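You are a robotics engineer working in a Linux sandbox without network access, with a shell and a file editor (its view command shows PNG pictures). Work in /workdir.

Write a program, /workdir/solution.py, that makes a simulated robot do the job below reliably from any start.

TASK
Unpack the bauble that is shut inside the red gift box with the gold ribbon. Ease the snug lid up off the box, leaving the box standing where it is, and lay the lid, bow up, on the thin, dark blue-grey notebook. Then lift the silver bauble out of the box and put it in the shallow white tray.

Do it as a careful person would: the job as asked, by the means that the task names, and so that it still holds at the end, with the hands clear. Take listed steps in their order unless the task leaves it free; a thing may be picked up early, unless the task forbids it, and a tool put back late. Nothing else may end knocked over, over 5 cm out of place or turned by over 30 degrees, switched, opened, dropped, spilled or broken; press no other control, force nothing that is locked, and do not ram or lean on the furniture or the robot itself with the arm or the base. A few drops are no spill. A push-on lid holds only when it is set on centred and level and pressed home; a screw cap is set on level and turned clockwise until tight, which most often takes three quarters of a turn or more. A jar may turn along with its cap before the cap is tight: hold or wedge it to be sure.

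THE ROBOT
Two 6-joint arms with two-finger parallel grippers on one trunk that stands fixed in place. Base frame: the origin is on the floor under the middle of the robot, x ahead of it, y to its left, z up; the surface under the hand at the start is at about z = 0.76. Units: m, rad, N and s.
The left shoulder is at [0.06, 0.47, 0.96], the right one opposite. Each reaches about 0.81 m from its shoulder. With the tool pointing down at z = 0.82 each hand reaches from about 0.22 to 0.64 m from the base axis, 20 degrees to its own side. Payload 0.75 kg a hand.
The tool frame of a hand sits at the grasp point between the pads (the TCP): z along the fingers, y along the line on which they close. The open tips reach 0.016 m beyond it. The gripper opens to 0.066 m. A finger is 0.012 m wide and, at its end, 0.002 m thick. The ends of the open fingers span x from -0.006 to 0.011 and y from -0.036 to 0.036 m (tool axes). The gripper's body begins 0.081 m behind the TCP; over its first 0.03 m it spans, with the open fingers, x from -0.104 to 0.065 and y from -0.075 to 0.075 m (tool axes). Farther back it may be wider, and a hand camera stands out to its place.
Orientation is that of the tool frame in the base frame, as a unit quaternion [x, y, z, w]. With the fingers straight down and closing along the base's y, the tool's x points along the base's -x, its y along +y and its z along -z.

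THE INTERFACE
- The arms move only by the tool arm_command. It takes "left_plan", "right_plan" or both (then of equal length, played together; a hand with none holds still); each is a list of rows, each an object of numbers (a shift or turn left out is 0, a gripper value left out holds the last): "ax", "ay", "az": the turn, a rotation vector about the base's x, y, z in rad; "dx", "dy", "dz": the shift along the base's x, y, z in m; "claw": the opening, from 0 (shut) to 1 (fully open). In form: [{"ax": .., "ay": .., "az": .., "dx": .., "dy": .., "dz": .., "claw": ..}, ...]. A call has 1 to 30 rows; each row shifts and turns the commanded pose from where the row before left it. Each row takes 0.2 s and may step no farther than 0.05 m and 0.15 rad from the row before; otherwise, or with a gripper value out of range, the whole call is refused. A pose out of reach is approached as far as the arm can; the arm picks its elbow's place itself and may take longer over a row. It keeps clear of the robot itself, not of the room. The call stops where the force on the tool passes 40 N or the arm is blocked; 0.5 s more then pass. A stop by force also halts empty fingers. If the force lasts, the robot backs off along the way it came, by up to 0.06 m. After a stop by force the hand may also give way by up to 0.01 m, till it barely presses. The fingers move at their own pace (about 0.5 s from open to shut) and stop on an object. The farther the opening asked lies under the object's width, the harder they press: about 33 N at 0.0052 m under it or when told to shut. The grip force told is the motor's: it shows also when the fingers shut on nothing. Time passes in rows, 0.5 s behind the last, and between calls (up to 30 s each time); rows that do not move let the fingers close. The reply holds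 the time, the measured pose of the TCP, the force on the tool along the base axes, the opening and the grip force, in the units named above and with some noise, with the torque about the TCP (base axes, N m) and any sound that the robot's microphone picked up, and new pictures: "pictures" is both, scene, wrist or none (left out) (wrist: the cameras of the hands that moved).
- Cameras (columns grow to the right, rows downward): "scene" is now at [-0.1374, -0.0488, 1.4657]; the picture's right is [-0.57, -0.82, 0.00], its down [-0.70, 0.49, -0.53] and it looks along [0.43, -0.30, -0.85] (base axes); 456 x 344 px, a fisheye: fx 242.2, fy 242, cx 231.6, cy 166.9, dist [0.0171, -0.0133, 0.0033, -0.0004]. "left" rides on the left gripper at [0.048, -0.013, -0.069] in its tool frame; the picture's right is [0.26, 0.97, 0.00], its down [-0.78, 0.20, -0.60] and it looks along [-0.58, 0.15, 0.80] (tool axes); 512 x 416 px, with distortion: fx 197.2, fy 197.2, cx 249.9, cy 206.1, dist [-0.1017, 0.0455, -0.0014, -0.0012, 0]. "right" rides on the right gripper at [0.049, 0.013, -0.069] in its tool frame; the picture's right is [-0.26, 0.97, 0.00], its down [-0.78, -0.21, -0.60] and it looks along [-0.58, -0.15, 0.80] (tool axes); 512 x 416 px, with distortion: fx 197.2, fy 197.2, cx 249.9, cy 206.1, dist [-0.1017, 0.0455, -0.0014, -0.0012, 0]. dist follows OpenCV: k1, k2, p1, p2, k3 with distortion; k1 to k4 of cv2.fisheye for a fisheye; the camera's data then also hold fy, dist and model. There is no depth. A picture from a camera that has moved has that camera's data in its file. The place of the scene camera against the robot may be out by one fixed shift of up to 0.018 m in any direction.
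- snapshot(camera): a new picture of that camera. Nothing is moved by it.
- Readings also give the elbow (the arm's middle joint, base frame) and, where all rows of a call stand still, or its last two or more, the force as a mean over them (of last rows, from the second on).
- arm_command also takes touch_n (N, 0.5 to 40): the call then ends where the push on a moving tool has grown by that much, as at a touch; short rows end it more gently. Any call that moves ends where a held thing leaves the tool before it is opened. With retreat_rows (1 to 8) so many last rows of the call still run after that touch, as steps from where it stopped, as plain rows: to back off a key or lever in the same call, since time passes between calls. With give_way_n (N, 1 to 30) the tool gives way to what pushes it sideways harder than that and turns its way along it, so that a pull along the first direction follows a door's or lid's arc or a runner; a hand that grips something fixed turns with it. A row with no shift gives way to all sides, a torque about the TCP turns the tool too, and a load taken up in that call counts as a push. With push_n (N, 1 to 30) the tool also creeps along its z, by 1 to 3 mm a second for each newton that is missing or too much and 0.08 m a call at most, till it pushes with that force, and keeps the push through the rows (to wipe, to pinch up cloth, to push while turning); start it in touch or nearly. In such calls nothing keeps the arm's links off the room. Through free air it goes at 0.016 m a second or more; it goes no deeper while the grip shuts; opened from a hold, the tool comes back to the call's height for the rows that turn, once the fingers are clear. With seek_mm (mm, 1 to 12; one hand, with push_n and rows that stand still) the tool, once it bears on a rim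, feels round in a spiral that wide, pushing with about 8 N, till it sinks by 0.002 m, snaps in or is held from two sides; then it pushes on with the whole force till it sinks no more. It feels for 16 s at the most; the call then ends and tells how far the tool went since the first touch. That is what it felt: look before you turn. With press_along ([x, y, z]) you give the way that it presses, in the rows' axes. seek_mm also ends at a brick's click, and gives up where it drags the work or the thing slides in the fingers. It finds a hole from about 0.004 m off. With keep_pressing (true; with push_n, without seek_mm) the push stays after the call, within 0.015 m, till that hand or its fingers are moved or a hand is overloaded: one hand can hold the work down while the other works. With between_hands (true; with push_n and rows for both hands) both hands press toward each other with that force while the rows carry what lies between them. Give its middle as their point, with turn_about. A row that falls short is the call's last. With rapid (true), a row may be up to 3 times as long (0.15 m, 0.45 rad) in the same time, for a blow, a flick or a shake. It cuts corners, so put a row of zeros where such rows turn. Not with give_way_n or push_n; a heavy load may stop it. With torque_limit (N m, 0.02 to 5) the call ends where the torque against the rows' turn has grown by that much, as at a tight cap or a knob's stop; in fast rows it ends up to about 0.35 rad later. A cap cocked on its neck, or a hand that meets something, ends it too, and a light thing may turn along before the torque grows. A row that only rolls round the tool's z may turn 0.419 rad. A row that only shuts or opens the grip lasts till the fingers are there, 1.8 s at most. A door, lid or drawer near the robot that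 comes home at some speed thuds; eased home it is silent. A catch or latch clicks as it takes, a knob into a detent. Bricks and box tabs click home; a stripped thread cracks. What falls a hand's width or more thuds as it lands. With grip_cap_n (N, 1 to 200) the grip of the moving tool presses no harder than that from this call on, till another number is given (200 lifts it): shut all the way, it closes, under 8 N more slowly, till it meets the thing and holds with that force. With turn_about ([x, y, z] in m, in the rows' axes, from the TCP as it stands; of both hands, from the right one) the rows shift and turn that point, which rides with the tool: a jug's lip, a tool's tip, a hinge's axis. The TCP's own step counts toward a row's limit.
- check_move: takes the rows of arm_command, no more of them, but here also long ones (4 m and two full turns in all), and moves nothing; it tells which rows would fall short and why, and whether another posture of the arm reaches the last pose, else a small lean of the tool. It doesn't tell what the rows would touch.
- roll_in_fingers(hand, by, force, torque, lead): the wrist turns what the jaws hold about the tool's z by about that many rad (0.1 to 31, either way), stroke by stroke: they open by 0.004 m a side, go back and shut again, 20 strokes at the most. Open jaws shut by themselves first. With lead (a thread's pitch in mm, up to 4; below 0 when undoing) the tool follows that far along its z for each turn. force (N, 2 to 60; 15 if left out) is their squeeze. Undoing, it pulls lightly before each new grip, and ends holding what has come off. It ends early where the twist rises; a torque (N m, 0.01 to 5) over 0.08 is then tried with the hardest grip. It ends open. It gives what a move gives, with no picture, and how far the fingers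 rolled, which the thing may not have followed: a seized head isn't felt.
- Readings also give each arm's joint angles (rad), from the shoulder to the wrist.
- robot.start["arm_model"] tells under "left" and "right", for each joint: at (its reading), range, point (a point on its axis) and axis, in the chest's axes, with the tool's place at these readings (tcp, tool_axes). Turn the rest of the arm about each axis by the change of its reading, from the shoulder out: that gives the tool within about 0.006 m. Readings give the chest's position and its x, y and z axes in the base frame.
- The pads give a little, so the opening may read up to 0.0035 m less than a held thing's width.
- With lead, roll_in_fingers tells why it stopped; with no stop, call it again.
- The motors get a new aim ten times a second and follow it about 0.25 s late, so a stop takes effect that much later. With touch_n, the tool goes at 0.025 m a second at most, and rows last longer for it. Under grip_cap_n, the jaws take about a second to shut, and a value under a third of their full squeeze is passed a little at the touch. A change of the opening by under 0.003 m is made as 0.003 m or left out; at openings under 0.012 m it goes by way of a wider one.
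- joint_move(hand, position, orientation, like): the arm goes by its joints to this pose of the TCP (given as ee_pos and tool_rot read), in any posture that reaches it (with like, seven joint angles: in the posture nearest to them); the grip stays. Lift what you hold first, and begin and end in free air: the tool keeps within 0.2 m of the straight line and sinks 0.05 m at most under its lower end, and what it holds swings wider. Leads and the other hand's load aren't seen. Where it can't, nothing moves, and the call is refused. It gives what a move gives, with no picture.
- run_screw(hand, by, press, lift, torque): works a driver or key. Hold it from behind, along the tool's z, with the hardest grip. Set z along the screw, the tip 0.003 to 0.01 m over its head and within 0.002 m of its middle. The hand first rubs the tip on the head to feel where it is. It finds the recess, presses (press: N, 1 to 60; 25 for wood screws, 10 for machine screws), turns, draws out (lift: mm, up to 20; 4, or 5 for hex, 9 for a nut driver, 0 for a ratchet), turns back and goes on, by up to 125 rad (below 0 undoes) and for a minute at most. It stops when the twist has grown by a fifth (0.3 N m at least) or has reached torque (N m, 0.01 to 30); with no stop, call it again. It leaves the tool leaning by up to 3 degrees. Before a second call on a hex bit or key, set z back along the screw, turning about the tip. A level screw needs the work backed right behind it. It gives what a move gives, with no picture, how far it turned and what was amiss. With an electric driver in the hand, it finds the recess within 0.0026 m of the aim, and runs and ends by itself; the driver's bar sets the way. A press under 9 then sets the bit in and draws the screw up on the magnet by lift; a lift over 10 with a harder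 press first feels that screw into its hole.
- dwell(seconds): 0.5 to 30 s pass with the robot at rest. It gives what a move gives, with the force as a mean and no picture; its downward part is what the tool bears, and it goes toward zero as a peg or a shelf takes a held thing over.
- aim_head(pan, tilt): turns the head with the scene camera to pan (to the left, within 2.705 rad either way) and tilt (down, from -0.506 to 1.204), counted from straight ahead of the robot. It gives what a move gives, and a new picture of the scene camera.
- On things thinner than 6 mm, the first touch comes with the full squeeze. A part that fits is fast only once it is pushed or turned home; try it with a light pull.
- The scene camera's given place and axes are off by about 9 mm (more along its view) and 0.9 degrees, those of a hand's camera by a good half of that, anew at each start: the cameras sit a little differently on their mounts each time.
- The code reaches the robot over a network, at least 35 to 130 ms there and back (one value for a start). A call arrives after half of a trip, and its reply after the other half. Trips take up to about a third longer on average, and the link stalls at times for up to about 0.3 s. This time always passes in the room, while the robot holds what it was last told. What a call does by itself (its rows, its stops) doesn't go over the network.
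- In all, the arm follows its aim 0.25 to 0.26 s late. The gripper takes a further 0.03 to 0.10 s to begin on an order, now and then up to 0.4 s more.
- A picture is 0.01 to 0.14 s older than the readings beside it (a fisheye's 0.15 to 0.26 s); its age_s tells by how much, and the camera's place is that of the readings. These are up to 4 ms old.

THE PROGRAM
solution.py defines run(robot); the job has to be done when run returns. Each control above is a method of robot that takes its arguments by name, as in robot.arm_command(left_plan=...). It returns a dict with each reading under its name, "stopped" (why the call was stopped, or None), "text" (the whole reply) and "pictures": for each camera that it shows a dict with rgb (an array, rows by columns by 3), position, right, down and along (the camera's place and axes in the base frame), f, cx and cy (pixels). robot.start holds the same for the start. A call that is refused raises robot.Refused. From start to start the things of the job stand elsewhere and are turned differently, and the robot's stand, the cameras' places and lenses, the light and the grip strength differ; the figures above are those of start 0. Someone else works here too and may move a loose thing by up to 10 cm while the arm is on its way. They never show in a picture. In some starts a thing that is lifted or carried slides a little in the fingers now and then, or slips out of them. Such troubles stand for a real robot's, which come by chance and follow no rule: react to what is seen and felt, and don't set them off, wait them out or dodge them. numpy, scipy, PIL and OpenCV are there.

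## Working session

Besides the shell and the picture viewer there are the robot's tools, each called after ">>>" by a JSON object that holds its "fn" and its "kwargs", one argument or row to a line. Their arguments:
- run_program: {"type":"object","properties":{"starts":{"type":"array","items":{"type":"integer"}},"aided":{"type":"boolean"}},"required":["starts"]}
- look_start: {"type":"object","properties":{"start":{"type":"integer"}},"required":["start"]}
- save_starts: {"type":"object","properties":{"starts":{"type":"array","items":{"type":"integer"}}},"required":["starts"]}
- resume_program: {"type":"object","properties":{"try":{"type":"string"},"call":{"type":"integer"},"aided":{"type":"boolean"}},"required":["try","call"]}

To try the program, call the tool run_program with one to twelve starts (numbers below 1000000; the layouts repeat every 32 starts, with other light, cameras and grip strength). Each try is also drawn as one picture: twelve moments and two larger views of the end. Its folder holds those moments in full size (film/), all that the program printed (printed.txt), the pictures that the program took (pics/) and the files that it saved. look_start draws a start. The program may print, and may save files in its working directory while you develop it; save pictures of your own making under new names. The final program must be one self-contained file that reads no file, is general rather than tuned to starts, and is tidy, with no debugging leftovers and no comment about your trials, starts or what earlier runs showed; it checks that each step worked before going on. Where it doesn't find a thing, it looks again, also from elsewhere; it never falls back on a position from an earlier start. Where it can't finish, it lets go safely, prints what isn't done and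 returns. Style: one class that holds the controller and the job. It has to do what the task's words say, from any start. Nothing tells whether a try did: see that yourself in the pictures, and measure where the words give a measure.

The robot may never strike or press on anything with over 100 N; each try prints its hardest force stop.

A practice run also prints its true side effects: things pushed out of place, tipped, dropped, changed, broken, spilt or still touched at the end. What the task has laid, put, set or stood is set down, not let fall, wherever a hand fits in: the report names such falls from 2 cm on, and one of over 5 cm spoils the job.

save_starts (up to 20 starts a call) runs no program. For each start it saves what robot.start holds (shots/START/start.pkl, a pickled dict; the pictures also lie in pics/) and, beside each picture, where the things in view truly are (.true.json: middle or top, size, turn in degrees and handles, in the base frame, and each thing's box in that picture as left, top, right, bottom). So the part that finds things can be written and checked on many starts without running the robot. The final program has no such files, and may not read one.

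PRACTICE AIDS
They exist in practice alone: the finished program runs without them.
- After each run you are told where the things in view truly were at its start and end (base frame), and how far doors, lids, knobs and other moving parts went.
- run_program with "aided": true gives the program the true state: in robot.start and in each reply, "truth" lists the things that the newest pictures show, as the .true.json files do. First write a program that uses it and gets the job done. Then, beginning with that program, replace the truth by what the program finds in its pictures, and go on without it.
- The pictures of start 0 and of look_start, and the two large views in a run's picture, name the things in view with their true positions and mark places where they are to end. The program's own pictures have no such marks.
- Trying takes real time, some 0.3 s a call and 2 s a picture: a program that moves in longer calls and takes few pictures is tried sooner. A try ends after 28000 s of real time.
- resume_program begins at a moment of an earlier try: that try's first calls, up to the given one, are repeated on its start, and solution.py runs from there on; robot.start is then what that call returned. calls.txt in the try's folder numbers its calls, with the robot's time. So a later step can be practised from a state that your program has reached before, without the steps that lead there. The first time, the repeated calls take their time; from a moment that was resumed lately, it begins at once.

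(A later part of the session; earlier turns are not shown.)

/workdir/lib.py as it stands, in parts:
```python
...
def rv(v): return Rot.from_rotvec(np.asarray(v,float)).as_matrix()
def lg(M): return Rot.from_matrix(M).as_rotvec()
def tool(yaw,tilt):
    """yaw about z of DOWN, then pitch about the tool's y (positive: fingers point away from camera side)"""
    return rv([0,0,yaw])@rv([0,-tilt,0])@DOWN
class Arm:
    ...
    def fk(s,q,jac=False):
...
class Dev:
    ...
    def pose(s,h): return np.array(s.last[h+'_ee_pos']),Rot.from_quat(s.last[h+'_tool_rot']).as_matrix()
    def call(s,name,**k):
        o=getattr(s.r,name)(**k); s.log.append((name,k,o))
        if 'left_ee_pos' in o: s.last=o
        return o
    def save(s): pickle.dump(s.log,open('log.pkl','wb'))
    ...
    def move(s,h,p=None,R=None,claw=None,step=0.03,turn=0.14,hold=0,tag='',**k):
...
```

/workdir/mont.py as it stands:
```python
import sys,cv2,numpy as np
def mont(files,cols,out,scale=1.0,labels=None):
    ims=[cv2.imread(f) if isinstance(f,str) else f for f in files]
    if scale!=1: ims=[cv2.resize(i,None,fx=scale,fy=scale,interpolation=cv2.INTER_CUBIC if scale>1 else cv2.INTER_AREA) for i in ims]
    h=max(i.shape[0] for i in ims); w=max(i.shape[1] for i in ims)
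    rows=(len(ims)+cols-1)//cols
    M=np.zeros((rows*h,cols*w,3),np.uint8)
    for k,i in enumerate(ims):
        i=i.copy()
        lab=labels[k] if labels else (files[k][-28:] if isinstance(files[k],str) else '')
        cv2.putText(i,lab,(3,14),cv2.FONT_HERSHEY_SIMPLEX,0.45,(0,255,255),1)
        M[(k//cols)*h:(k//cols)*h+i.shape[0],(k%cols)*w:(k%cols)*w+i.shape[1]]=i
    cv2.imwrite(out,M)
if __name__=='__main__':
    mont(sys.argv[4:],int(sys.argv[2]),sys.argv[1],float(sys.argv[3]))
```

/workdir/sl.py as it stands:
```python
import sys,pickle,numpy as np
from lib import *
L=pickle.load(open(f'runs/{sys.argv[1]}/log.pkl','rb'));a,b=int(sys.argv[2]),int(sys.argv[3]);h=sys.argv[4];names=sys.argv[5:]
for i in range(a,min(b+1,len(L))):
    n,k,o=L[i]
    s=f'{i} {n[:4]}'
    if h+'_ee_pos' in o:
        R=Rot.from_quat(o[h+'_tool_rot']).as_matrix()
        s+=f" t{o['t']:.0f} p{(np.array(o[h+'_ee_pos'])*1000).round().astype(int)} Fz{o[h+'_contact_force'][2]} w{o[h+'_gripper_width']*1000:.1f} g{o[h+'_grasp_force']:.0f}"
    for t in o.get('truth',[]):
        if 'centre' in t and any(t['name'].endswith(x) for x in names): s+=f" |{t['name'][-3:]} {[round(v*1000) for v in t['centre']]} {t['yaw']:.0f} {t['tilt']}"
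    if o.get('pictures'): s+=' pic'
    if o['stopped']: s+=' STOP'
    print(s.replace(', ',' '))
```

```bash
cd /workdir && cat > e7.py <<'E'
def run(robot):
    D=Dev(robot);D.show=lambda *a:None
    S=robot.start
    arms={h:Arm(S['arm_model'][h],np.array(S['chest position'])) for h in('left','right')}
    def q(h): return np.array(D.last[h+'_joint angles'])[[0,1,3,4,5,6]]
    known={}
    def T(n):
        for t in D.last['truth']:
            if 'centre' in t: known[t['name']]=t
        return np.array(known[n]['centre']),np.radians(known[n]['yaw'])
    def wrap(a): return (a+np.pi)%(2*np.pi)-np.pi
    def ik(h,p,R):
        az=np.arctan2(p[1]-(.47 if h=='left' else -.47),p[0]-.06);yaw=np.arctan2(R[1,1],R[0,1])-np.pi/2
        qq,e=arms[h].ik(p,R,[-az,.3,1.2,0,1.5,wrap(yaw-az)])
        return qq if e<5e-4 and qq[2]>0.45 and qq[4]>.35 and abs(qq[5])<2.9 else None
    def go(h,p,R=None,**k):
        a,A=D.pose(h);c,C=D.cmd[h]
        return D.move(h,c+(np.array(p)-a),None if R is None else R@A.T@C,**k)
    def swing(h,p,R,**k):
        q0=q(h);q1=ik(h,p,R)
        if q1 is None: print('noik',h,p);return go(h,p,R,**k)
        n=int(np.abs(q1-q0).sum()/.13)+2
        P=[arms[h].fk(q0+(q1-q0)*t) for t in np.linspace(0,1,4*n+1)]
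        rows=[];a=P[0]
        for i,b in enumerate(P[1:]):
            if i==len(P)-2 or np.linalg.norm(b[0]-a[0])>.028 or np.linalg.norm(lg(b[1]@a[1].T))>.11:
                rows.append(dict(zip(('dx','dy','dz','ax','ay','az'),map(float,np.r_[b[0]-a[0],lg(b[1]@a[1].T)]))));a=b
        while rows:
            D.call('arm_command',**{h+'_plan':rows[:30]},**(k if len(rows)<=30 else {}));rows=rows[30:]
        D.cmd[h]=D.pose(h)
    def down(h,z0):
        go(h,z0,step=0.006);f0=D.last[h+'_contact_force'][2];lag=0
        for i in range(14):
            z=D.pose(h)[0][2]
            D.move(h,D.cmd[h][0]-[0,0,0.002],step=0.001)
            lag+=.002-(z-D.pose(h)[0][2]);f=D.last[h+'_contact_force'][2]
            if f-f0>4 or lag>.004: break
        D.move(h,D.cmd[h][0]+[0,0,max(lag,0)+.003],step=.003)
    try:
        swing('left',np.array([.33,.44,1.06]),tool(1.2,0));swing('right',np.array([.33,-.44,1.06]),tool(-1.2,0))
        D.call('aim_head',pan=0.0,tilt=0.75);T('box lid')
        c,y=T('box lid');k=np.r_[c[:2],0.873]
        for th in np.radians([30,35,40,45,50,55]):
            R=tool(y+np.pi,-th)
            if ik('left',k+[0,0,0.075],R) is not None: break
        print('tilt',np.degrees(th))
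        swing('left',k+[0,0.05,0.11],R,pictures='wrist')
        for d in (0.06,0.03,0.012,0.0):
            c,y=T('box lid');k=np.r_[c[:2],0.875];R=tool(y+np.pi,-th);g=k-0.008*R[:,2]
            go('left',g+[0,0,d],R,step=0.01,claw=0.7 if d<0.02 else 1.0,pictures='wrist' if d in(0.06,0.03) else 'none')
        D.move('left',claw=0.0,hold=3,pictures='both')
        z0=D.pose('left')[0][2]
        for i in range(12):
            D.move('left',D.cmd['left'][0]+[0,0,0.015],step=0.0015)
            if D.pose('left')[0][2]>z0+0.04: break
        D.move('left',pictures='scene')
        n,ny=T('notebook');dy=(ny-y+np.pi/4)%(np.pi/2)-np.pi/4
        for dd in sorted([dy,dy-np.pi/2,dy+np.pi/2],key=abs):
            if ik('left',np.r_[n[:2],.82],rv([0,0,dd])@R) is not None: dy=dd;break
        p=D.pose('left')[0];R=rv([0,0,dy])@R;off=rv([0,0,dy])@(g-k)
        go('left',[n[0],n[1],p[2]],R,step=0.02)
        n,ny=T('notebook')
        go('left',np.r_[n[:2],0.773+0.044+0.03]+off,R,step=0.015,pictures='both')
        n,ny=T('notebook')
        down('left',np.r_[n[:2],0.773+0.044+0.008]+off)
        D.move('left',claw=0.6,hold=2)
        D.move('left',D.cmd['left'][0]+[0,0,0.12],step=0.02,claw=1.0)
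        swing('left',np.array([.33,.44,1.06]),tool(1.2,0),pictures='scene')
        b,by=T('gift box');b[2]=0.802;opt=[]
        for th in np.radians([8,12,16,20,24,28,32]):
            for yy in (by,by-np.pi/2):
                R=tool(yy,-th);qq=ik('right',b-0.16*R[:,2],R)
                if qq is not None and ik('right',b,R) is not None: opt.append((th,-qq[2],yy))
        th,_,yy=min(opt);R=tool(yy,-th)
        print('tilt',np.degrees(th),np.degrees(yy).round())
        swing('right',b-0.16*R[:,2],R,pictures='wrist')
        for d in (0.12,0.09,0.06,0.04,0.025,0.015,0.008):
            b,_=T('bauble')
            go('right',b-d*R[:,2],R,step=0.005,pictures='wrist' if d in(0.12,0.09,0.06,0.04,0.008) else 'none')
        D.move('right',claw=0.0,hold=6,grip_cap_n=14,pictures='wrist')
        D.move('right',D.cmd['right'][0]-0.14*R[:,2],step=0.008,pictures='both')
        t,_=T('weighing tray');R=tool(yy,0)
        go('right',[t[0],t[1],0.91],R,step=0.02)
        t,_=T('weighing tray')
        go('right',[t[0],t[1],0.84],R,step=0.015,pictures='both')
        t,_=T('weighing tray')
        down('right',[t[0],t[1],0.812])
        D.move('right',claw=1.0,hold=2)
        D.move('right',D.cmd['right'][0]+[0,0,0.1],step=0.008,pictures='wrist')
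        swing('right',np.array([.33,-.44,1.06]),tool(-1.2,0),pictures='scene')
    finally: D.save()
E
cat lib.py e7.py > solution.py; python3 -c "import solution"
```

```text
(no output)
```

>>> {"fn": "run_program", "kwargs": {
  "starts": [35,36,38,39,40,42,43,52],
  "aided": true
}}

```text
start 35: the program crashed; ended at 57 s after 30 calls; force stops 0; side effects: none; picture: runs/010_start35/film.png
truly, at the start (base frame, m): box lid middle [0.38, -0.03, 0.857], turned -90.0 degrees; notebook middle [0.33, 0.217, 0.766], turned 52.0 degrees; weighing tray top [0.328, -0.348, 0.764], turned -111.0 degrees; gift box middle [0.38, -0.03, 0.808], turned -90.0 degrees; weighing tray middle [0.328, -0.348, 0.77], turned -111.0 degrees; wooden oval middle [0.52, -0.27, 0.761], turned -80.0 degrees; wooden oval middle [0.575, -0.265, 0.761], turned -40.0 degrees; wooden umbrella middle [0.561, -0.401, 0.761], turned -82.0 degrees; craft kit in cellophane middle [0.77, 0.027, 0.785], turned -120.0 degrees
truly, at the end (base frame, m): box lid middle [0.31, 0.227, 0.798], turned -133.0 degrees; notebook middle [0.33, 0.217, 0.766], turned 52.0 degrees; bauble middle [0.377, -0.026, 0.794], turned -93.0 degrees; weighing tray top [0.328, -0.348, 0.764], turned -111.0 degrees; weighing tray middle [0.328, -0.348, 0.77], turned -111.0 degrees; wooden umbrella middle [0.561, -0.401, 0.761], turned -82.0 degrees; wooden oval middle [0.52, -0.27, 0.761], turned -80.0 degrees; sanding block middle [0.55, -0.64, 0.775], turned -20.0 degrees; wooden oval middle [0.575, -0.265, 0.761], turned -40.0 degrees
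tilt 29.999999999999996
Traceback (most recent call last):
  File "solution.py", line 146, in run
    th,_,yy=min(opt);R=tool(yy,-th)
            ~~~^^^^^
ValueError: min() iterable argument is empty

start 36: the program crashed; ended at 53 s after 27 calls; force stops 0; side effects: none; picture: runs/010_start36/film.png
truly, at the start (base frame, m): box lid middle [0.315, -0.07, 0.857], turned -90.0 degrees; notebook middle [0.345, 0.234, 0.766], turned -11.0 degrees; weighing tray top [0.342, -0.437, 0.764], turned -91.0 degrees; gift box middle [0.315, -0.07, 0.808], turned -90.0 degrees; wooden oval middle [0.455, -0.31, 0.761], turned -80.0 degrees; wooden oval middle [0.51, -0.305, 0.761], turned -40.0 degrees; weighing tray middle [0.342, -0.437, 0.77], turned -91.0 degrees
truly, at the end (base frame, m): box lid middle [0.342, 0.239, 0.798], turned -111.0 degrees; notebook middle [0.345, 0.234, 0.766], turned -11.0 degrees; bauble middle [0.309, -0.067, 0.794], turned -96.0 degrees; weighing tray top [0.342, -0.437, 0.764], turned -91.0 degrees; weighing tray middle [0.342, -0.437, 0.77], turned -91.0 degrees; wooden umbrella middle [0.496, -0.441, 0.761], turned -82.0 degrees; wooden oval middle [0.455, -0.31, 0.761], turned -80.0 degrees; wooden oval middle [0.51, -0.305, 0.761], turned -40.0 degrees; sanding block middle [0.485, -0.68, 0.775], turned -20.0 degrees; wooden raindrop middle [0.62, -0.49, 0.761], turned 10.0 degrees; wooden raindrop middle [0.625, -0.42, 0.761], turned -15.0 degrees; wooden raindrop middle [0.615, -0.35, 0.761], turned -50.0 degrees; wooden raindrop middle [0.635, -0.58, 0.761], turned -28.0 degrees
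tilt 29.999999999999996
Traceback (most recent call last):
  File "solution.py", line 146, in run
    th,_,yy=min(opt);R=tool(yy,-th)
            ~~~^^^^^
ValueError: min() iterable argument is empty

start 38: the program crashed; ended at 52 s after 25 calls; force stops 0; side effects: none; picture: runs/010_start38/film.png
truly, at the start (base frame, m): box lid middle [0.316, -0.07, 0.857], turned -90.0 degrees; notebook middle [0.322, 0.193, 0.766], turned 135.0 degrees; weighing tray top [0.332, -0.287, 0.764], turned 79.0 degrees; weighing tray middle [0.332, -0.287, 0.77], turned 79.0 degrees; wooden oval middle [0.456, -0.31, 0.761], turned -80.0 degrees; gift box middle [0.316, -0.07, 0.808], turned -90.0 degrees; wooden oval middle [0.511, -0.305, 0.761], turned -40.0 degrees; wooden umbrella middle [0.497, -0.441, 0.761], turned -82.0 degrees; wooden raindrop middle [0.616, -0.35, 0.761], turned -50.0 degrees; wooden raindrop middle [0.626, -0.42, 0.761], turned -15.0 degrees; wooden raindrop middle [0.621, -0.49, 0.761], turned 10.0 degrees
truly, at the end (base frame, m): box lid middle [0.323, 0.198, 0.798], turned -142.0 degrees; notebook middle [0.322, 0.193, 0.766], turned 135.0 degrees; bauble middle [0.311, -0.066, 0.794], turned -95.0 degrees; weighing tray top [0.332, -0.287, 0.764], turned 79.0 degrees; weighing tray middle [0.332, -0.287, 0.77], turned 79.0 degrees; wooden umbrella middle [0.497, -0.441, 0.761], turned -82.0 degrees; wooden oval middle [0.456, -0.31, 0.761], turned -80.0 degrees; wooden oval middle [0.511, -0.305, 0.761], turned -40.0 degrees; sanding block middle [0.486, -0.68, 0.775], turned -20.0 degrees; wooden raindrop middle [0.621, -0.49, 0.761], turned 10.0 degrees; wooden raindrop middle [0.626, -0.42, 0.761],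 turned -15.0 degrees; wooden raindrop middle [0.616, -0.35, 0.761], turned -50.0 degrees; wooden raindrop middle [0.636, -0.58, 0.761], turned -28.0 degrees
tilt 29.999999999999996
Traceback (most recent call last):
  File "solution.py", line 146, in run
    th,_,yy=min(opt);R=tool(yy,-th)
            ~~~^^^^^
ValueError: min() iterable argument is empty

start 39: the program crashed; ended at 55 s after 29 calls; force stops 0; side effects: none; picture: runs/010_start39/film.png
truly, at the start (base frame, m): box lid middle [0.349, -0.07, 0.857], turned -90.0 degrees; notebook middle [0.387, 0.165, 0.766], turned 84.0 degrees; weighing tray top [0.369, -0.331, 0.764], turned 104.0 degrees; gift box middle [0.349, -0.07, 0.808], turned -90.0 degrees; weighing tray middle [0.369, -0.331, 0.77], turned 104.0 degrees; wooden oval middle [0.489, -0.31, 0.761], turned -80.0 degrees; wooden oval middle [0.544, -0.305, 0.761], turned -40.0 degrees
truly, at the end (base frame, m): box lid middle [0.394, 0.163, 0.798], turned -96.0 degrees; notebook middle [0.387, 0.165, 0.766], turned 84.0 degrees; bauble middle [0.346, -0.065, 0.794], turned -91.0 degrees; weighing tray top [0.369, -0.331, 0.764], turned 104.0 degrees; weighing tray middle [0.369, -0.331, 0.77], turned 104.0 degrees; wooden umbrella middle [0.53, -0.441, 0.761], turned -82.0 degrees; wooden oval middle [0.489, -0.31, 0.761], turned -80.0 degrees; wooden oval middle [0.544, -0.305, 0.761], turned -40.0 degrees; sanding block middle [0.519, -0.68, 0.775], turned -20.0 degrees; wooden raindrop middle [0.654, -0.49, 0.761], turned 10.0 degrees; wooden raindrop middle [0.659, -0.42, 0.761], turned -15.0 degrees; wooden raindrop middle [0.649, -0.35, 0.761], turned -50.0 degrees
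tilt 29.999999999999996
Traceback (most recent call last):
  File "solution.py", line 146, in run
    th,_,yy=min(opt);R=tool(yy,-th)
            ~~~^^^^^
ValueError: min() iterable argument is empty

start 40: the program crashed; ended at 54 s after 29 calls; force stops 0; side effects: none; picture: runs/010_start40/film.png
truly, at the start (base frame, m): box lid middle [0.48, -0.025, 0.857], turned -90.0 degrees; notebook middle [0.397, 0.181, 0.766], turned -176.0 degrees; weighing tray top [0.44, -0.246, 0.764], turned -119.0 degrees; gift box middle [0.48, -0.025, 0.808], turned -90.0 degrees; weighing tray middle [0.44, -0.246, 0.77], turned -119.0 degrees; wooden oval middle [0.62, -0.265, 0.761], turned -80.0 degrees
truly, at the end (base frame, m): box lid middle [0.393, 0.181, 0.798], turned -92.0 degrees; notebook middle [0.397, 0.181, 0.766], turned -176.0 degrees; bauble middle [0.479, -0.026, 0.794], turned -94.0 degrees; weighing tray top [0.44, -0.246, 0.764], turned -119.0 degrees; weighing tray middle [0.44, -0.246, 0.77], turned -119.0 degrees; wooden umbrella middle [0.661, -0.396, 0.761], turned -82.0 degrees
tilt 29.999999999999996
Traceback (most recent call last):
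  File "solution.py", line 146, in run
    th,_,yy=min(opt);R=tool(yy,-th)
            ~~~^^^^^
ValueError: min() iterable argument is empty

start 42: the program crashed; ended at 50 s after 25 calls; force stops 0; side effects: none; picture: runs/010_start42/film.png
truly, at the start (base frame, m): box lid middle [0.38, -0.077, 0.857], turned -90.0 degrees; notebook middle [0.35, 0.177, 0.766], turned 46.0 degrees; weighing tray top [0.354, -0.283, 0.764], turned -110.0 degrees; gift box middle [0.38, -0.077, 0.808], turned -90.0 degrees; weighing tray middle [0.354, -0.283, 0.77], turned -110.0 degrees; wooden oval middle [0.52, -0.317, 0.761], turned -80.0 degrees; wooden oval middle [0.575, -0.312, 0.761], turned -40.0 degrees
truly, at the end (base frame, m): box lid middle [0.355, 0.173, 0.798], turned -132.0 degrees; notebook middle [0.35, 0.177, 0.766], turned 46.0 degrees; bauble middle [0.377, -0.074, 0.794], turned -90.0 degrees; weighing tray top [0.354, -0.283, 0.764], turned -110.0 degrees; weighing tray middle [0.354, -0.283, 0.77], turned -110.0 degrees; wooden umbrella middle [0.561, -0.448, 0.761], turned -82.0 degrees; wooden oval middle [0.52, -0.317, 0.761], turned -80.0 degrees; wooden oval middle [0.575, -0.312, 0.761], turned -40.0 degrees; art brush middle [0.61, 0.545, 0.765], turned 2.0 degrees; sanding block middle [0.55, -0.687, 0.775], turned -20.0 degrees
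tilt 29.999999999999996
Traceback (most recent call last):
  File "solution.py", line 146, in run
    th,_,yy=min(opt);R=tool(yy,-th)
            ~~~^^^^^
ValueError: min() iterable argument is empty

start 43: the program crashed; ended at 54 s after 27 calls; force stops 0; side effects: none; picture: runs/010_start43/film.png
truly, at the start (base frame, m): box lid middle [0.38, -0.072, 0.857], turned -90.0 degrees; notebook middle [0.373, 0.156, 0.766], turned 103.0 degrees; weighing tray top [0.354, -0.333, 0.764], turned 27.0 degrees; gift box middle [0.38, -0.072, 0.808], turned -90.0 degrees; weighing tray middle [0.354, -0.333, 0.77], turned 27.0 degrees; wooden oval middle [0.52, -0.312, 0.761], turned -80.0 degrees
truly, at the end (base frame, m): box lid middle [0.366, 0.156, 0.798], turned -85.0 degrees; notebook middle [0.373, 0.156, 0.766], turned 103.0 degrees; bauble middle [0.38, -0.068, 0.794], turned -95.0 degrees; weighing tray top [0.354, -0.333, 0.764], turned 27.0 degrees; weighing tray middle [0.354, -0.333, 0.77], turned 27.0 degrees; wooden umbrella middle [0.561, -0.443, 0.761], turned -82.0 degrees; wooden oval middle [0.52, -0.312, 0.761], turned -80.0 degrees; wooden oval middle [0.575, -0.307, 0.761], turned -40.0 degrees; sanding block middle [0.55, -0.682, 0.775], turned -20.0 degrees; art brush middle [0.61, 0.595, 0.765], turned 2.0 degrees
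tilt 29.999999999999996
Traceback (most recent call last):
  File "solution.py", line 146, in run
    th,_,yy=min(opt);R=tool(yy,-th)
            ~~~^^^^^
ValueError: min() iterable argument is empty

start 52: the program crashed; ended at 58 s after 30 calls; force stops 0; side effects: none; picture: runs/010_start52/film.png
truly, at the start (base frame, m): box lid middle [0.53, -0.024, 0.857], turned -90.0 degrees; notebook middle [0.419, 0.173, 0.766], turned -85.0 degrees; weighing tray top [0.454, -0.264, 0.764], turned -109.0 degrees; weighing tray middle [0.454, -0.264, 0.77], turned -109.0 degrees; gift box middle [0.53, -0.024, 0.808], turned -90.0 degrees; wooden oval middle [0.67, -0.264, 0.761], turned -80.0 degrees
truly, at the end (base frame, m): box lid middle [0.431, 0.171, 0.798], turned -86.0 degrees; notebook middle [0.419, 0.173, 0.766], turned -85.0 degrees; bauble middle [0.529, -0.021, 0.794], turned -92.0 degrees; weighing tray top [0.454, -0.264, 0.764], turned -109.0 degrees; weighing tray middle [0.454, -0.264, 0.77], turned -109.0 degrees
tilt 50.0
Traceback (most recent call last):
  File "solution.py", line 146, in run
    th,_,yy=min(opt);R=tool(yy,-th)
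            ~~~^^^^^
ValueError: min() iterable argument is empty
```

```bash
cd /workdir && cat > t9.py <<'E'
from lib import *
S=pickle.load(open('runs/010_start35/log.pkl','rb'))[0][2]
A=Arm(S['arm_model']['right'],np.array(S['chest position']))
print(A.ax,A.at,A.rng.T)
def wrap(a): return (a+np.pi)%(2*np.pi)-np.pi
for b in ([.38,-.03,.802],[.315,-.07,.802],[.53,-.024,.802],[.48,.017,.802]):
  for yy in (-np.pi/2,np.pi):
    for th in (8,20,32):
        R=tool(yy,-np.radians(th));s=''
        for d in (0,.16):
            p=b-d*R[:,2];az=np.arctan2(p[1]+.47,p[0]-.06)
            q,e=A.ik(p,R,[-az,.3,1.2,0,1.5,wrap(yy-az)]);s+=f' {q.round(2)} {e:.3f}'
        print(b[:2],round(np.degrees(yy)),th,s)
E
python3 t9.py
```

```text
[[ 0.      0.      1.    ]
 [-0.6367  0.7711  0.    ]
 [-0.6367  0.7711  0.    ]
 [ 0.7711  0.6366 -0.0098]
 [-0.6367  0.7711 -0.0007]
 [-0.0076 -0.0072 -0.9999]] [ 0.6901  0.0532  1.5275 -0.0007  1.5713  0.6884] [[-3.0543 -1.8151  0.0349 -3.0543 -1.8326 -3.0543]
 [ 3.0543  1.2217  3.1067  3.0543  2.1991  3.0543]]
[0.38, -0.03] -90 8  [ 0.91  0.78  1.25  0.1   1.   -3.05] 0.159 [ 0.88  0.54  1.12  0.09  1.37 -3.05] 0.157
[0.38, -0.03] -90 20  [ 0.86  0.7   1.45  0.33  0.76 -3.05] 0.201 [ 0.78  0.36  1.48  0.28  1.07 -3.05] 0.196
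[0.38, -0.03] -90 32  [ 0.81  0.65  1.6   0.71  0.58 -3.05] 0.278 [ 0.67  0.26  1.75  0.58  0.85 -3.05] 0.264
[0.38, -0.03] 180 8  [ 0.98  0.8   1.21 -0.13  1.06  3.05] 0.226 [ 1.02  0.59  1.04 -0.12  1.44  3.05] 0.224
[0.38, -0.03] 180 20  [ 1.05  0.74  1.35 -0.38  0.9   3.05] 0.271 [ 1.15  0.47  1.31 -0.34  1.24  3.05] 0.265
[0.38, -0.03] 180 32  [ 1.12  0.73  1.46 -0.7   0.82  3.05] 0.331 [ 1.28  0.42  1.5  -0.6   1.12  3.05] 0.321
[0.315, -0.07] -90 8  [ 0.97  0.57  1.65  0.11  0.81 -3.05] 0.151 [ 0.94  0.29  1.53  0.09  1.21 -3.05] 0.148
[0.315, -0.07] -90 20  [ 0.92  0.51  1.81  0.38  0.58 -3.05] 0.207 [ 0.83  0.13  1.82  0.28  0.95 -3.05] 0.193
[0.315, -0.07] -90 32  [ 0.86  0.48  1.94  0.91  0.44 -3.05] 0.315 [ 0.69  0.03  2.06  0.62  0.77 -3.05] 0.272
[0.315, -0.07] 180 8  [ 1.05  0.59  1.61 -0.15  0.88  3.05] 0.247 [ 1.1   0.34  1.45 -0.13  1.29  3.05] 0.243
[0.315, -0.07] 180 20  [ 1.13  0.56  1.7  -0.45  0.77  3.05] 0.305 [ 1.25  0.26  1.62 -0.36  1.16  3.05] 0.293
[0.315, -0.07] 180 32  [ 1.21  0.57  1.77 -0.8   0.76  3.05] 0.376 [ 1.41  0.26  1.75 -0.62  1.12  3.05] 0.354
[0.53, -0.024] -90 8  [ 0.71  1.18  0.26  0.17  1.52 -3.05] 0.213 [ 0.7   0.94  0.43  0.11  1.65 -3.05] 0.188
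[0.53, -0.024] -90 20  [ 0.67  1.22  0.03  0.28  1.64 -3.05] 0.217 [ 0.6   0.91  0.51  0.29  1.52 -3.05] 0.208
[0.53, -0.024] -90 32  [ 0.63  1.07  0.78  0.53  1.01 -3.05] 0.250 [ 0.5   0.7   1.02  0.52  1.18 -3.05] 0.260
[0.53, -0.024] 180 8  [ 0.81  1.19  0.26 -0.16  1.51  3.05] 0.204 [ 0.82  0.91  0.5  -0.11  1.6   3.05] 0.178
[0.53, -0.024] 180 20  [ 0.84  1.2   0.44 -0.27  1.27  3.05] 0.195 [ 0.91  0.86  0.6  -0.27  1.46  3.05] 0.199
[0.53, -0.024] 180 32  [ 0.89  1.04  0.82 -0.52  0.96  3.05] 0.241 [ 1.01  0.66  1.09 -0.52  1.13  3.05] 0.252
[0.48, 0.017] -90 8  [ 0.81  1.22  0.2   0.16  1.53 -3.05] 0.198 [ 0.8   1.14  0.03  0.11  1.85 -3.05] 0.171
[0.48, 0.017] -90 20  [ 0.78  1.13  0.6   0.26  1.18 -3.05] 0.189 [ 0.71  0.8   0.73  0.26  1.39 -3.05] 0.193
[0.48, 0.017] -90 32  [ 0.74  1.    0.91  0.52  0.9  -3.05] 0.236 [ 0.62  0.61  1.18  0.51  1.07 -3.05] 0.246
[0.48, 0.017] 180 8  [ 0.91  1.22  0.14 -0.17  1.56  3.05] 0.209 [ 0.93  0.94  0.44 -0.12  1.65  3.05] 0.197
[0.48, 0.017] 180 20  [ 0.94  1.21  0.42 -0.29  1.31  3.05] 0.216 [ 1.02  0.92  0.5  -0.3   1.54  3.05] 0.218
[0.48, 0.017] 180 32  [ 1.    1.06  0.78 -0.54  1.04  3.05] 0.260 [ 1.13  0.71  0.99 -0.53  1.22  3.05] 0.269
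```

```bash
cd /workdir && sed -i 's/q,e=A.ik(p,R,\[-az,.3,1.2,0,1.5,wrap(yy-az)\])/q,e=A.ik(p,R,[az,.3,1.2,0,1.5,wrap(az-yy)])/' t9.py && python3 t9.py | tail -24 && sed -i 's/qq,e=arms\[h\].ik(p,R,\[-az,.3,1.2,0,1.5,wrap(yaw-az)\])/sg=arms[h].ax[0,2];qq,e=arms[h].ik(p,R,[sg*az,.3,1.2,0,1.5,sg*wrap(az-yaw)])/' e7.py && cat lib.py e7.py > solution.py; python3 sl.py 010_start35 1 8 right lid | cut -c1-100; python3 sl.py 010_start35 3 30 left lid box
```

```text
[0.38, -0.03] -90 8  [0.91 0.78 1.25 0.1  1.   2.43] 0.000 [0.88 0.54 1.12 0.09 1.37 2.44] 0.000
[0.38, -0.03] -90 20  [0.86 0.7  1.45 0.33 0.76 2.22] 0.000 [0.78 0.36 1.48 0.28 1.07 2.24] 0.000
[0.38, -0.03] -90 32  [0.81 0.66 1.6  0.73 0.59 1.82] 0.000 [0.66 0.26 1.75 0.59 0.85 1.9 ] 0.000
[0.38, -0.03] 180 8  [ 0.99  0.8   1.21 -0.13  1.06 -2.1 ] 0.000 [ 1.02  0.59  1.04 -0.12  1.44 -2.11] 0.000
[0.38, -0.03] 180 20  [ 1.05  0.75  1.35 -0.39  0.9  -1.87] 0.000 [ 1.15  0.47  1.31 -0.34  1.24 -1.9 ] 0.000
[0.38, -0.03] 180 32  [ 1.12  0.73  1.46 -0.71  0.83 -1.57] 0.000 [ 1.29  0.42  1.5  -0.6   1.13 -1.62] 0.000
[0.315, -0.07] -90 8  [0.97 0.57 1.65 0.11 0.81 2.47] 0.000 [0.94 0.29 1.53 0.09 1.21 2.49] 0.000
[0.315, -0.07] -90 20  [0.92 0.51 1.81 0.39 0.58 2.18] 0.000 [0.83 0.13 1.82 0.29 0.95 2.26] 0.000
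[0.315, -0.07] -90 32  [0.86 0.48 1.94 0.94 0.44 1.62] 0.000 [0.69 0.04 2.06 0.63 0.77 1.86] 0.000
[0.315, -0.07] 180 8  [ 1.05  0.59  1.6  -0.16  0.88 -1.99] 0.000 [ 1.1   0.34  1.45 -0.13  1.29 -2.01] 0.000
[0.315, -0.07] 180 20  [ 1.13  0.56  1.7  -0.46  0.78 -1.69] 0.000 [ 1.25  0.27  1.62 -0.36  1.16 -1.76] 0.000
[0.315, -0.07] 180 32  [ 1.21  0.57  1.77 -0.8   0.76 -1.34] 0.000 [ 1.41  0.26  1.75 -0.62  1.12 -1.45] 0.000
[0.53, -0.024] -90 8  [0.73 1.22 0.03 0.1  1.61 2.31] 0.029 [0.7  0.94 0.43 0.1  1.64 2.28] 0.037
[0.53, -0.024] -90 20  [0.68 1.22 0.38 0.28 1.31 2.2 ] 0.009 [0.6  0.91 0.52 0.29 1.51 2.18] 0.000
[0.53, -0.024] -90 32  [0.63 1.07 0.78 0.53 1.01 1.97] 0.000 [0.5  0.7  1.03 0.53 1.18 1.92] 0.000
[0.53, -0.024] 180 8  [ 0.79  1.22  0.03 -0.1   1.6  -2.36] 0.026 [ 0.82  0.94  0.43 -0.1   1.64 -2.34] 0.036
[0.53, -0.024] 180 20  [ 0.84  1.2   0.45 -0.27  1.26 -2.25] 0.000 [ 0.91  0.86  0.61 -0.28  1.45 -2.23] 0.000
[0.53, -0.024] 180 32  [ 0.89  1.04  0.83 -0.52  0.96 -2.02] 0.000 [ 1.01  0.66  1.09 -0.52  1.13 -1.97] 0.000
[0.48, 0.017] -90 8  [0.83 1.22 0.03 0.09 1.64 2.41] 0.018 [0.81 0.94 0.43 0.09 1.64 2.39] 0.030
[0.48, 0.017] -90 20  [0.78 1.12 0.6  0.27 1.18 2.28] 0.000 [0.71 0.79 0.74 0.27 1.38 2.26] 0.000
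[0.48, 0.017] -90 32  [0.74 1.   0.92 0.53 0.9  2.04] 0.000 [0.61 0.61 1.18 0.52 1.07 2.  ] 0.000
[0.48, 0.017] 180 8  [ 0.89  1.22  0.03 -0.11  1.62 -2.26] 0.023 [ 0.92  0.94  0.43 -0.11  1.65 -2.24] 0.035
[0.48, 0.017] 180 20  [ 0.95  1.2   0.44 -0.29  1.3  -2.15] 0.000 [ 1.02  0.91  0.52 -0.3   1.53 -2.13] 0.000
[0.48, 0.017] 180 32  [ 1.    1.06  0.79 -0.54  1.04 -1.92] 0.000 [ 1.13  0.71  1.   -0.54  1.22 -1.88] 0.000
1 arm_ t3 p[ 348 -232 1054] Fz1.7 w65.9 g0 |lid [380 -30 857] -90 0
2 arm_ t6 p[ 335 -437 1061] Fz3.2 w65.9 g0 |lid [380 -30 857] -90 0
3 aim_ t7 p[ 335 -438 1060] Fz3.0 w65.9 g0 |lid [380 -30 857] -90 0 pic
4 arm_ t11 p[ 334 -438 1060] Fz0.8 w65.9 g0 |lid [380 -30 857] -90 0 pic
5 arm_ t13 p[ 334 -438 1060] Fz0.6 w65.9 g0 |lid [380 -30 857] -90 0 pic
6 arm_ t14 p[ 334 -438 1060] Fz0.9 w65.9 g0 |lid [380 -30 857] -90 0 pic
7 arm_ t16 p[ 334 -438 1060] Fz0.7 w65.9 g0 |lid [380 -30 857] -90 0
8 arm_ t17 p[ 334 -438 1060] Fz0.8 w65.9 g0 |lid [380 -30 857] -90 0
3 aim_ t7 p[ 331  438 1062] Fz3.8 w65.9 g0 |lid [380 -30 857] -90 0 pic
4 arm_ t11 p[377  26 981] Fz-1.8 w65.9 g0 |lid [380 -30 857] -90 0 |box [380 -30 808] -90 0 pic
5 arm_ t13 p[381 -28 942] Fz-0.2 w65.9 g0 |lid [380 -30 857] -90 0 |box [380 -30 808] -90 0 pic
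6 arm_ t14 p[380 -29 918] Fz5.3 w65.9 g0 |lid [380 -30 857] -90 0 |box [380 -30 808] -90 0 pic
7 arm_ t16 p[380 -27 895] Fz5.8 w46.1 g0 |lid [380 -30 857] -90 0 |box [380 -30 808] -90 0
8 arm_ t17 p[380 -25 882] Fz5.5 w46.1 g0 |lid [380 -30 857] -90 0 |box [380 -30 808] -90 0
9 arm_ t18 p[380 -25 880] Fz1.8 w15.5 g32 |lid [381 -29 857] -94 1 |box [381 -29 808] -93 0 pic
10 arm_ t21 p[379 -23 882] Fz-3.8 w15.5 g32 |lid [379 -27 860] -94 2 |box [379 -27 808] -93 0
11 arm_ t24 p[379 -22 889] Fz-6.7 w15.5 g32 |lid [379 -26 865] -94 3 |box [378 -26 808] -93 0
12 arm_ t27 p[379 -22 897] Fz-9.0 w15.5 g31 |lid [379 -26 874] -94 3 |box [377 -26 808] -93 0
13 arm_ t30 p[379 -22 912] Fz-8.9 w15.5 g32 |lid [379 -26 888] -94 3 |box [377 -26 808] -93 0
14 arm_ t32 p[381 -24 929] Fz-8.2 w15.5 g32 |lid [381 -28 906] -94 3 |box [377 -26 808] -93 0
15 arm_ t33 p[381 -24 929] Fz-5.9 w15.5 g32 |lid [381 -28 906] -94 3 |box [377 -26 808] -93 0 pic
16 arm_ t36 p[331 214 948] Fz-3.7 w15.5 g31 |lid [326 210 929] -131 4 |box [377 -26 808] -93 0
17 arm_ t38 p[334 223 866] Fz4.8 w15.5 g32 |lid [329 219 846] -133 1 |box [377 -26 808] -93 0 pic
18 arm_ t40 p[331 219 832] Fz5.0 w15.5 g32 |lid [327 215 812] -133 1 |box [377 -26 808] -93 0
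19 arm_ t42 p[331 219 829] Fz6.2 w15.5 g32 |lid [326 215 810] -133 1 |box [377 -26 808] -93 0
20 arm_ t43 p[331 220 827] Fz5.9 w15.5 g32 |lid [326 215 808] -133 1 |box [377 -26 808] -93 0
21 arm_ t44 p[331 219 826] Fz4.6 w15.5 g32 |lid [326 215 806] -133 1 |box [377 -26 808] -93 0
22 arm_ t45 p[331 219 824] Fz5.9 w15.5 g32 |lid [326 215 805] -133 1 |box [377 -26 808] -93 0
23 arm_ t46 p[331 219 822] Fz5.7 w15.5 g32 |lid [326 215 802] -133 1 |box [377 -26 808] -93 0
24 arm_ t48 p[330 219 820] Fz5.8 w15.5 g32 |lid [326 215 800] -133 1 |box [377 -26 808] -93 0
25 arm_ t49 p[330 219 818] Fz7.8 w15.5 g32 |lid [326 215 799] -133 1 |box [377 -26 808] -93 0
26 arm_ t50 p[331 218 818] Fz10.0 w15.5 g32 |lid [326 214 798] -133 0 |box [377 -26 808] -93 0
27 arm_ t51 p[331 218 818] Fz3.8 w15.5 g32 |lid [326 214 798] -133 0 |box [377 -26 808] -93 0
28 arm_ t52 p[330 219 817] Fz3.4 w39.6 g0 |lid [318 221 798] -133 0 |box [377 -26 808] -93 0
29 arm_ t54 p[328 222 926] Fz-8.5 w65.9 g0 |lid [310 227 798] -133 0 |box [377 -26 808] -93 0
30 arm_ t57 p[ 334  435 1065] Fz-8.1 w65.9 g0 |lid [310 227 798] -133 0 pic
```

>>> {"fn": "run_program", "kwargs": {
  "starts": [44,45,46,47,52,49],
  "aided": true
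}}

```text
start 44: the program ran to its end; ended at 105 s after 54 calls; force stops 0; side effects: none; picture: runs/011_start44/film.png
truly, at the start (base frame, m): box lid middle [0.38, -0.008, 0.857], turned -90.0 degrees; notebook middle [0.366, 0.283, 0.766], turned -178.0 degrees; weighing tray top [0.399, -0.286, 0.764], turned -87.0 degrees; gift box middle [0.38, -0.008, 0.808], turned -90.0 degrees; weighing tray middle [0.399, -0.286, 0.77], turned -87.0 degrees; wooden oval middle [0.52, -0.248, 0.761], turned -80.0 degrees
truly, at the end (base frame, m): box lid middle [0.365, 0.282, 0.798], turned -93.0 degrees; notebook middle [0.366, 0.283, 0.766], turned -178.0 degrees; bauble middle [0.389, -0.286, 0.794], turned -106.0 degrees; weighing tray top [0.399, -0.286, 0.764], turned -87.0 degrees; weighing tray middle [0.399, -0.286, 0.77], turned -87.0 degrees; wooden umbrella middle [0.561, -0.379, 0.761], turned -82.0 degrees; wooden oval middle [0.52, -0.248, 0.761], turned -80.0 degrees; sanding block middle [0.55, -0.618, 0.775], turned -20.0 degrees; wooden oval middle [0.575, -0.243, 0.761], turned -40.0 degrees
tilt 29.999999999999996
tilt 8.0 -93.0

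start 45: the program ran to its end; ended at 87 s after 41 calls; force stops 0; side effects: none; picture: runs/011_start45/film.png
truly, at the start (base frame, m): box lid middle [0.38, -0.12, 0.857], turned -90.0 degrees; notebook middle [0.318, 0.203, 0.766], turned -88.0 degrees; weighing tray top [0.34, -0.325, 0.764], turned -102.0 degrees; gift box middle [0.38, -0.12, 0.808], turned -90.0 degrees; weighing tray middle [0.34, -0.325, 0.77], turned -102.0 degrees; craft kit in cellophane middle [0.769, -0.073, 0.785], turned -120.0 degrees
truly, at the end (base frame, m): box lid middle [0.323, 0.193, 0.798], turned -85.0 degrees; notebook middle [0.318, 0.203, 0.766], turned -88.0 degrees; bauble middle [0.332, -0.327, 0.794], turned -100.0 degrees; weighing tray top [0.34, -0.325, 0.764], turned -102.0 degrees; weighing tray middle [0.34, -0.325, 0.77], turned -102.0 degrees; wooden oval middle [0.52, -0.36, 0.761], turned -80.0 degrees; wooden umbrella middle [0.561, -0.491, 0.761], turned -82.0 degrees; wooden oval middle [0.575, -0.355, 0.761], turned -40.0 degrees; gift box middle [0.379, -0.116, 0.808], turned -89.0 degrees; art brush middle [0.61, 0.545, 0.765], turned 2.0 degrees
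tilt 35.0
tilt 8.0 -89.0

start 46: the program ran to its end; ended at 105 s after 55 calls; force stops 0; side effects: none; picture: runs/011_start46/film.png
truly, at the start (base frame, m): box lid middle [0.327, -0.12, 0.857], turned -90.0 degrees; notebook middle [0.355, 0.106, 0.766], turned -132.0 degrees; weighing tray top [0.344, -0.398, 0.764], turned 90.0 degrees; gift box middle [0.327, -0.12, 0.808], turned -90.0 degrees; weighing tray middle [0.344, -0.398, 0.77], turned 90.0 degrees; wooden oval middle [0.467, -0.36, 0.761], turned -80.0 degrees; wooden oval middle [0.522, -0.355, 0.761], turned -40.0 degrees; wooden umbrella middle [0.508, -0.491, 0.761], turned -82.0 degrees; wooden raindrop middle [0.627, -0.4, 0.761], turned -50.0 degrees; wooden raindrop middle [0.637, -0.47, 0.761], turned -15.0 degrees
truly, at the end (base frame, m): box lid middle [0.351, 0.102, 0.798], turned -138.0 degrees; notebook middle [0.355, 0.106, 0.766], turned -132.0 degrees; bauble middle [0.334, -0.397, 0.794], turned -102.0 degrees; weighing tray top [0.344, -0.398, 0.764], turned 90.0 degrees; weighing tray middle [0.344, -0.398, 0.77], turned 90.0 degrees; wooden oval middle [0.467, -0.36, 0.761], turned -80.0 degrees; wooden umbrella middle [0.508, -0.491, 0.761], turned -82.0 degrees; wooden oval middle [0.522, -0.355, 0.761], turned -40.0 degrees; wooden raindrop middle [0.627, -0.4, 0.761], turned -50.0 degrees; gift box middle [0.323, -0.116, 0.808], turned -94.0 degrees; wooden raindrop middle [0.637, -0.47, 0.761], turned -15.0 degrees; wooden raindrop middle [0.632, -0.54, 0.761], turned 10.0 degrees; sanding block middle [0.497, -0.73, 0.775], turned -20.0 degrees
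tilt 29.999999999999996
tilt 8.0 -94.0

start 47: the program ran to its end; ended at 102 s after 54 calls; force stops 0; side effects: none; picture: runs/011_start47/film.png
truly, at the start (base frame, m): box lid middle [0.414, -0.07, 0.857], turned -90.0 degrees; notebook middle [0.353, 0.17, 0.766], turned -164.0 degrees; weighing tray top [0.372, -0.337, 0.764], turned 156.0 degrees; gift box middle [0.414, -0.07, 0.808], turned -90.0 degrees; weighing tray middle [0.372, -0.337, 0.77], turned 156.0 degrees; craft kit in cellophane middle [0.77, 0.027, 0.785], turned -120.0 degrees
truly, at the end (base frame, m): box lid middle [0.343, 0.162, 0.798], turned -83.0 degrees; notebook middle [0.353, 0.17, 0.766], turned -164.0 degrees; bauble middle [0.364, -0.336, 0.794], turned -101.0 degrees; weighing tray top [0.372, -0.337, 0.764], turned 156.0 degrees; weighing tray middle [0.372, -0.337, 0.77], turned 156.0 degrees; wooden umbrella middle [0.595, -0.441, 0.761], turned -82.0 degrees; wooden oval middle [0.554, -0.31, 0.761], turned -80.0 degrees; wooden oval middle [0.609, -0.305, 0.761], turned -40.0 degrees; sanding block middle [0.584, -0.68, 0.775], turned -20.0 degrees
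tilt 29.999999999999996
tilt 8.0 -96.0

start 52: the program ran to its end; ended at 116 s after 56 calls; force stops 0; side effects: none; picture: runs/011_start52/film.png
truly, at the start (base frame, m): box lid middle [0.53, -0.024, 0.857], turned -90.0 degrees; notebook middle [0.419, 0.173, 0.766], turned -85.0 degrees; weighing tray top [0.454, -0.264, 0.764], turned -109.0 degrees; weighing tray middle [0.454, -0.264, 0.77], turned -109.0 degrees; gift box middle [0.53, -0.024, 0.808], turned -90.0 degrees; wooden oval middle [0.67, -0.264, 0.761], turned -80.0 degrees
truly, at the end (base frame, m): box lid middle [0.428, 0.172, 0.798], turned -85.0 degrees; notebook middle [0.419, 0.173, 0.766], turned -85.0 degrees; bauble middle [0.459, -0.277, 0.794], turned -81.0 degrees; weighing tray top [0.454, -0.264, 0.764], turned -109.0 degrees; weighing tray middle [0.454, -0.264, 0.77], turned -109.0 degrees
tilt 50.0
tilt 24.000000000000004 -181.0

start 49: the program ran to its end; ended at 95 s after 48 calls; force stops 0; side effects: none; picture: runs/011_start49/film.png
truly, at the start (base frame, m): box lid middle [0.38, -0.012, 0.857], turned -90.0 degrees; notebook middle [0.343, 0.334, 0.766], turned -88.0 degrees; weighing tray top [0.31, -0.27, 0.764], turned -133.0 degrees; gift box middle [0.38, -0.012, 0.808], turned -90.0 degrees; weighing tray middle [0.31, -0.27, 0.77], turned -133.0 degrees; wooden oval middle [0.52, -0.252, 0.761], turned -80.0 degrees; craft kit in cellophane middle [0.77, 0.027, 0.785], turned -120.0 degrees; wooden oval middle [0.575, -0.247, 0.761], turned -40.0 degrees; tissue paper sheet middle [0.724, 0.302, 0.76], its own corners [[0.537, 0.533, 0.76], [0.545, 0.063, 0.76], [0.955, 0.071, 0.76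], [0.945, 0.541, 0.76]], 100% lying open
truly, at the end (base frame, m): box lid middle [0.338, 0.335, 0.798], turned -88.0 degrees; notebook middle [0.343, 0.334, 0.766], turned -88.0 degrees; bauble middle [0.308, -0.261, 0.794], turned -99.0 degrees; weighing tray top [0.31, -0.27, 0.764], turned -133.0 degrees; weighing tray middle [0.31, -0.27, 0.77], turned -133.0 degrees; wooden umbrella middle [0.561, -0.383, 0.761], turned -82.0 degrees; wooden oval middle [0.52, -0.252, 0.761], turned -80.0 degrees; sanding block middle [0.55, -0.622, 0.775], turned -20.0 degrees; wooden oval middle [0.575, -0.247, 0.761], turned -40.0 degrees
tilt 29.999999999999996
tilt 8.0 -90.0
```

```bash
cd /workdir && cat > t10.py <<'E'
import pickle,glob,numpy as np
from mont import mont
ims=[]
for f in sorted(glob.glob('runs/011*/log.pkl')):
    L=pickle.load(open(f,'rb'));i0=[i for i,(n,k,o) in enumerate(L) if k and 'right_plan' in k and o.get('pictures')][0]
    s=f[9:16]
    for i in range(i0,i0+10):
        o=L[i][2];T={t['name']:t for t in o['truth'] if 'centre' in t}
        b=T.get('gift box');u=T.get('bauble')
        s+=f"\n  z{o['right_ee_pos'][2]*1000:.0f} F{o['right_contact_force'][2]:.0f} w{o['right_gripper_width']*1000:.0f} "+(f"box{[round(v*1000) for v in b['centre']]} {b['yaw']:.0f} {b['tilt']}" if b else '')+(f" ball{[round(v*1000) for v in u['centre']]}" if u else '') if i in(i0,i0+5,i0+6,i0+7,i0+8,i0+9) else ''
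    print(s.replace(', ',' '))
    if f[14:16] in('44','52','47'):
        P=[o['pictures']['right']['rgb'][:,:,::-1] for n,k,o in L[i0:] if 'right' in o.get('pictures',{})]
        ims+=[P[0],P[2],P[4],P[5]]
mont(ims,4,'v/a.png',0.8)
E
python3 t10.py
```

```text
start44
  z959 F-4 w66 box[375 -4 808] -93 0 ball[376 -4 794]
  z817 F4 w66 box[375 -4 808] -93 0 ball[376 -4 794]
  z807 F4 w66 box[375 -4 808] -93 0 ball[376 -4 794]
  z803 F4 w66 box[375 -4 808] -93 0 ball[376 -4 794]
  z802 F3 w58 box[375 -4 808] -93 0 ball[377 -3 794]
  z914 F-9 w58 box[372 -9 808] -93 0 ball[373 -21 906]
start45
  z961 F-2 w66 box[379 -116 808] -89 0 ball[378 -116 794]
  z818 F5 w66 box[379 -116 808] -89 0 ball[378 -116 794]
  z808 F5 w66 box[379 -116 808] -89 0 ball[378 -116 794]
  z804 F6 w66 box[379 -116 808] -89 0 ball[378 -116 794]
  z803 F5 w59 box[379 -116 808] -89 0 ball[378 -117 794]
  z920 F-9 w59 box[379 -116 808] -89 0 ball[374 -137 904]
start46
  z960 F-2 w66 box[326 -116 808] -94 0 ball[326 -117 794]
  z818 F6 w66 box[326 -116 808] -94 0 ball[326 -117 794]
  z809 F6 w66 box[325 -116 808] -94 0 ball[325 -116 794]
  z801 F5 w66 box[323 -116 808] -94 0 ball[324 -116 794]
  z800 F3 w58 box[323 -116 808] -94 0 ball[323 -116 794]
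  z921 F-8 w58 box[323 -116 808] -94 0 ball[320 -134 915]
start47
  z958 F-5 w66 box[412 -66 808] -96 0 ball[414 -67 794]
  z820 F5 w66 box[412 -66 808] -96 0 ball[414 -67 794]
  z807 F4 w66 box[413 -67 808] -96 0 ball[414 -67 794]
  z800 F4 w66 box[413 -67 808] -96 0 ball[414 -67 794]
  z800 F3 w58 box[413 -67 808] -96 0 ball[414 -66 794]
  z915 F-9 w58 box[410 -69 808] -96 0 ball[409 -85 909]
start49
  z958 F-5 w66 box[376 -7 808] -90 0 ball[376 -7 794]
  z819 F5 w66 box[378 -7 808] -89 0 ball[378 -7 794]
  z805 F3 w66 box[380 -7 808] -89 0 ball[379 -7 794]
  z801 F3 w66 box[385 -6 808] -89 0 ball[385 -7 794]
  z801 F3 w59 box[385 -6 808] -89 0 ball[384 -6 794]
  z917 F-8 w57 box[385 -6 808] -89 0 ball[382 -20 910]
start52
  z944 F-3 w66 box[531 -21 808] -91 0 ball[529 -21 794]
  z819 F4 w66 box[527 -38 808] -85 0 ball[526 -41 794]
  z797 F1 w66 box[527 -51 808] -85 0 ball[526 -54 794]
  z798 F-1 w66 box[532 -66 808] -86 0 ball[531 -69 794]
  z798 F-1 w58 box[533 -67 808] -86 0 ball[532 -71 794]
  z917 F-3 w57 box[530 -69 808] -87 0 ball[481 -70 913]
```

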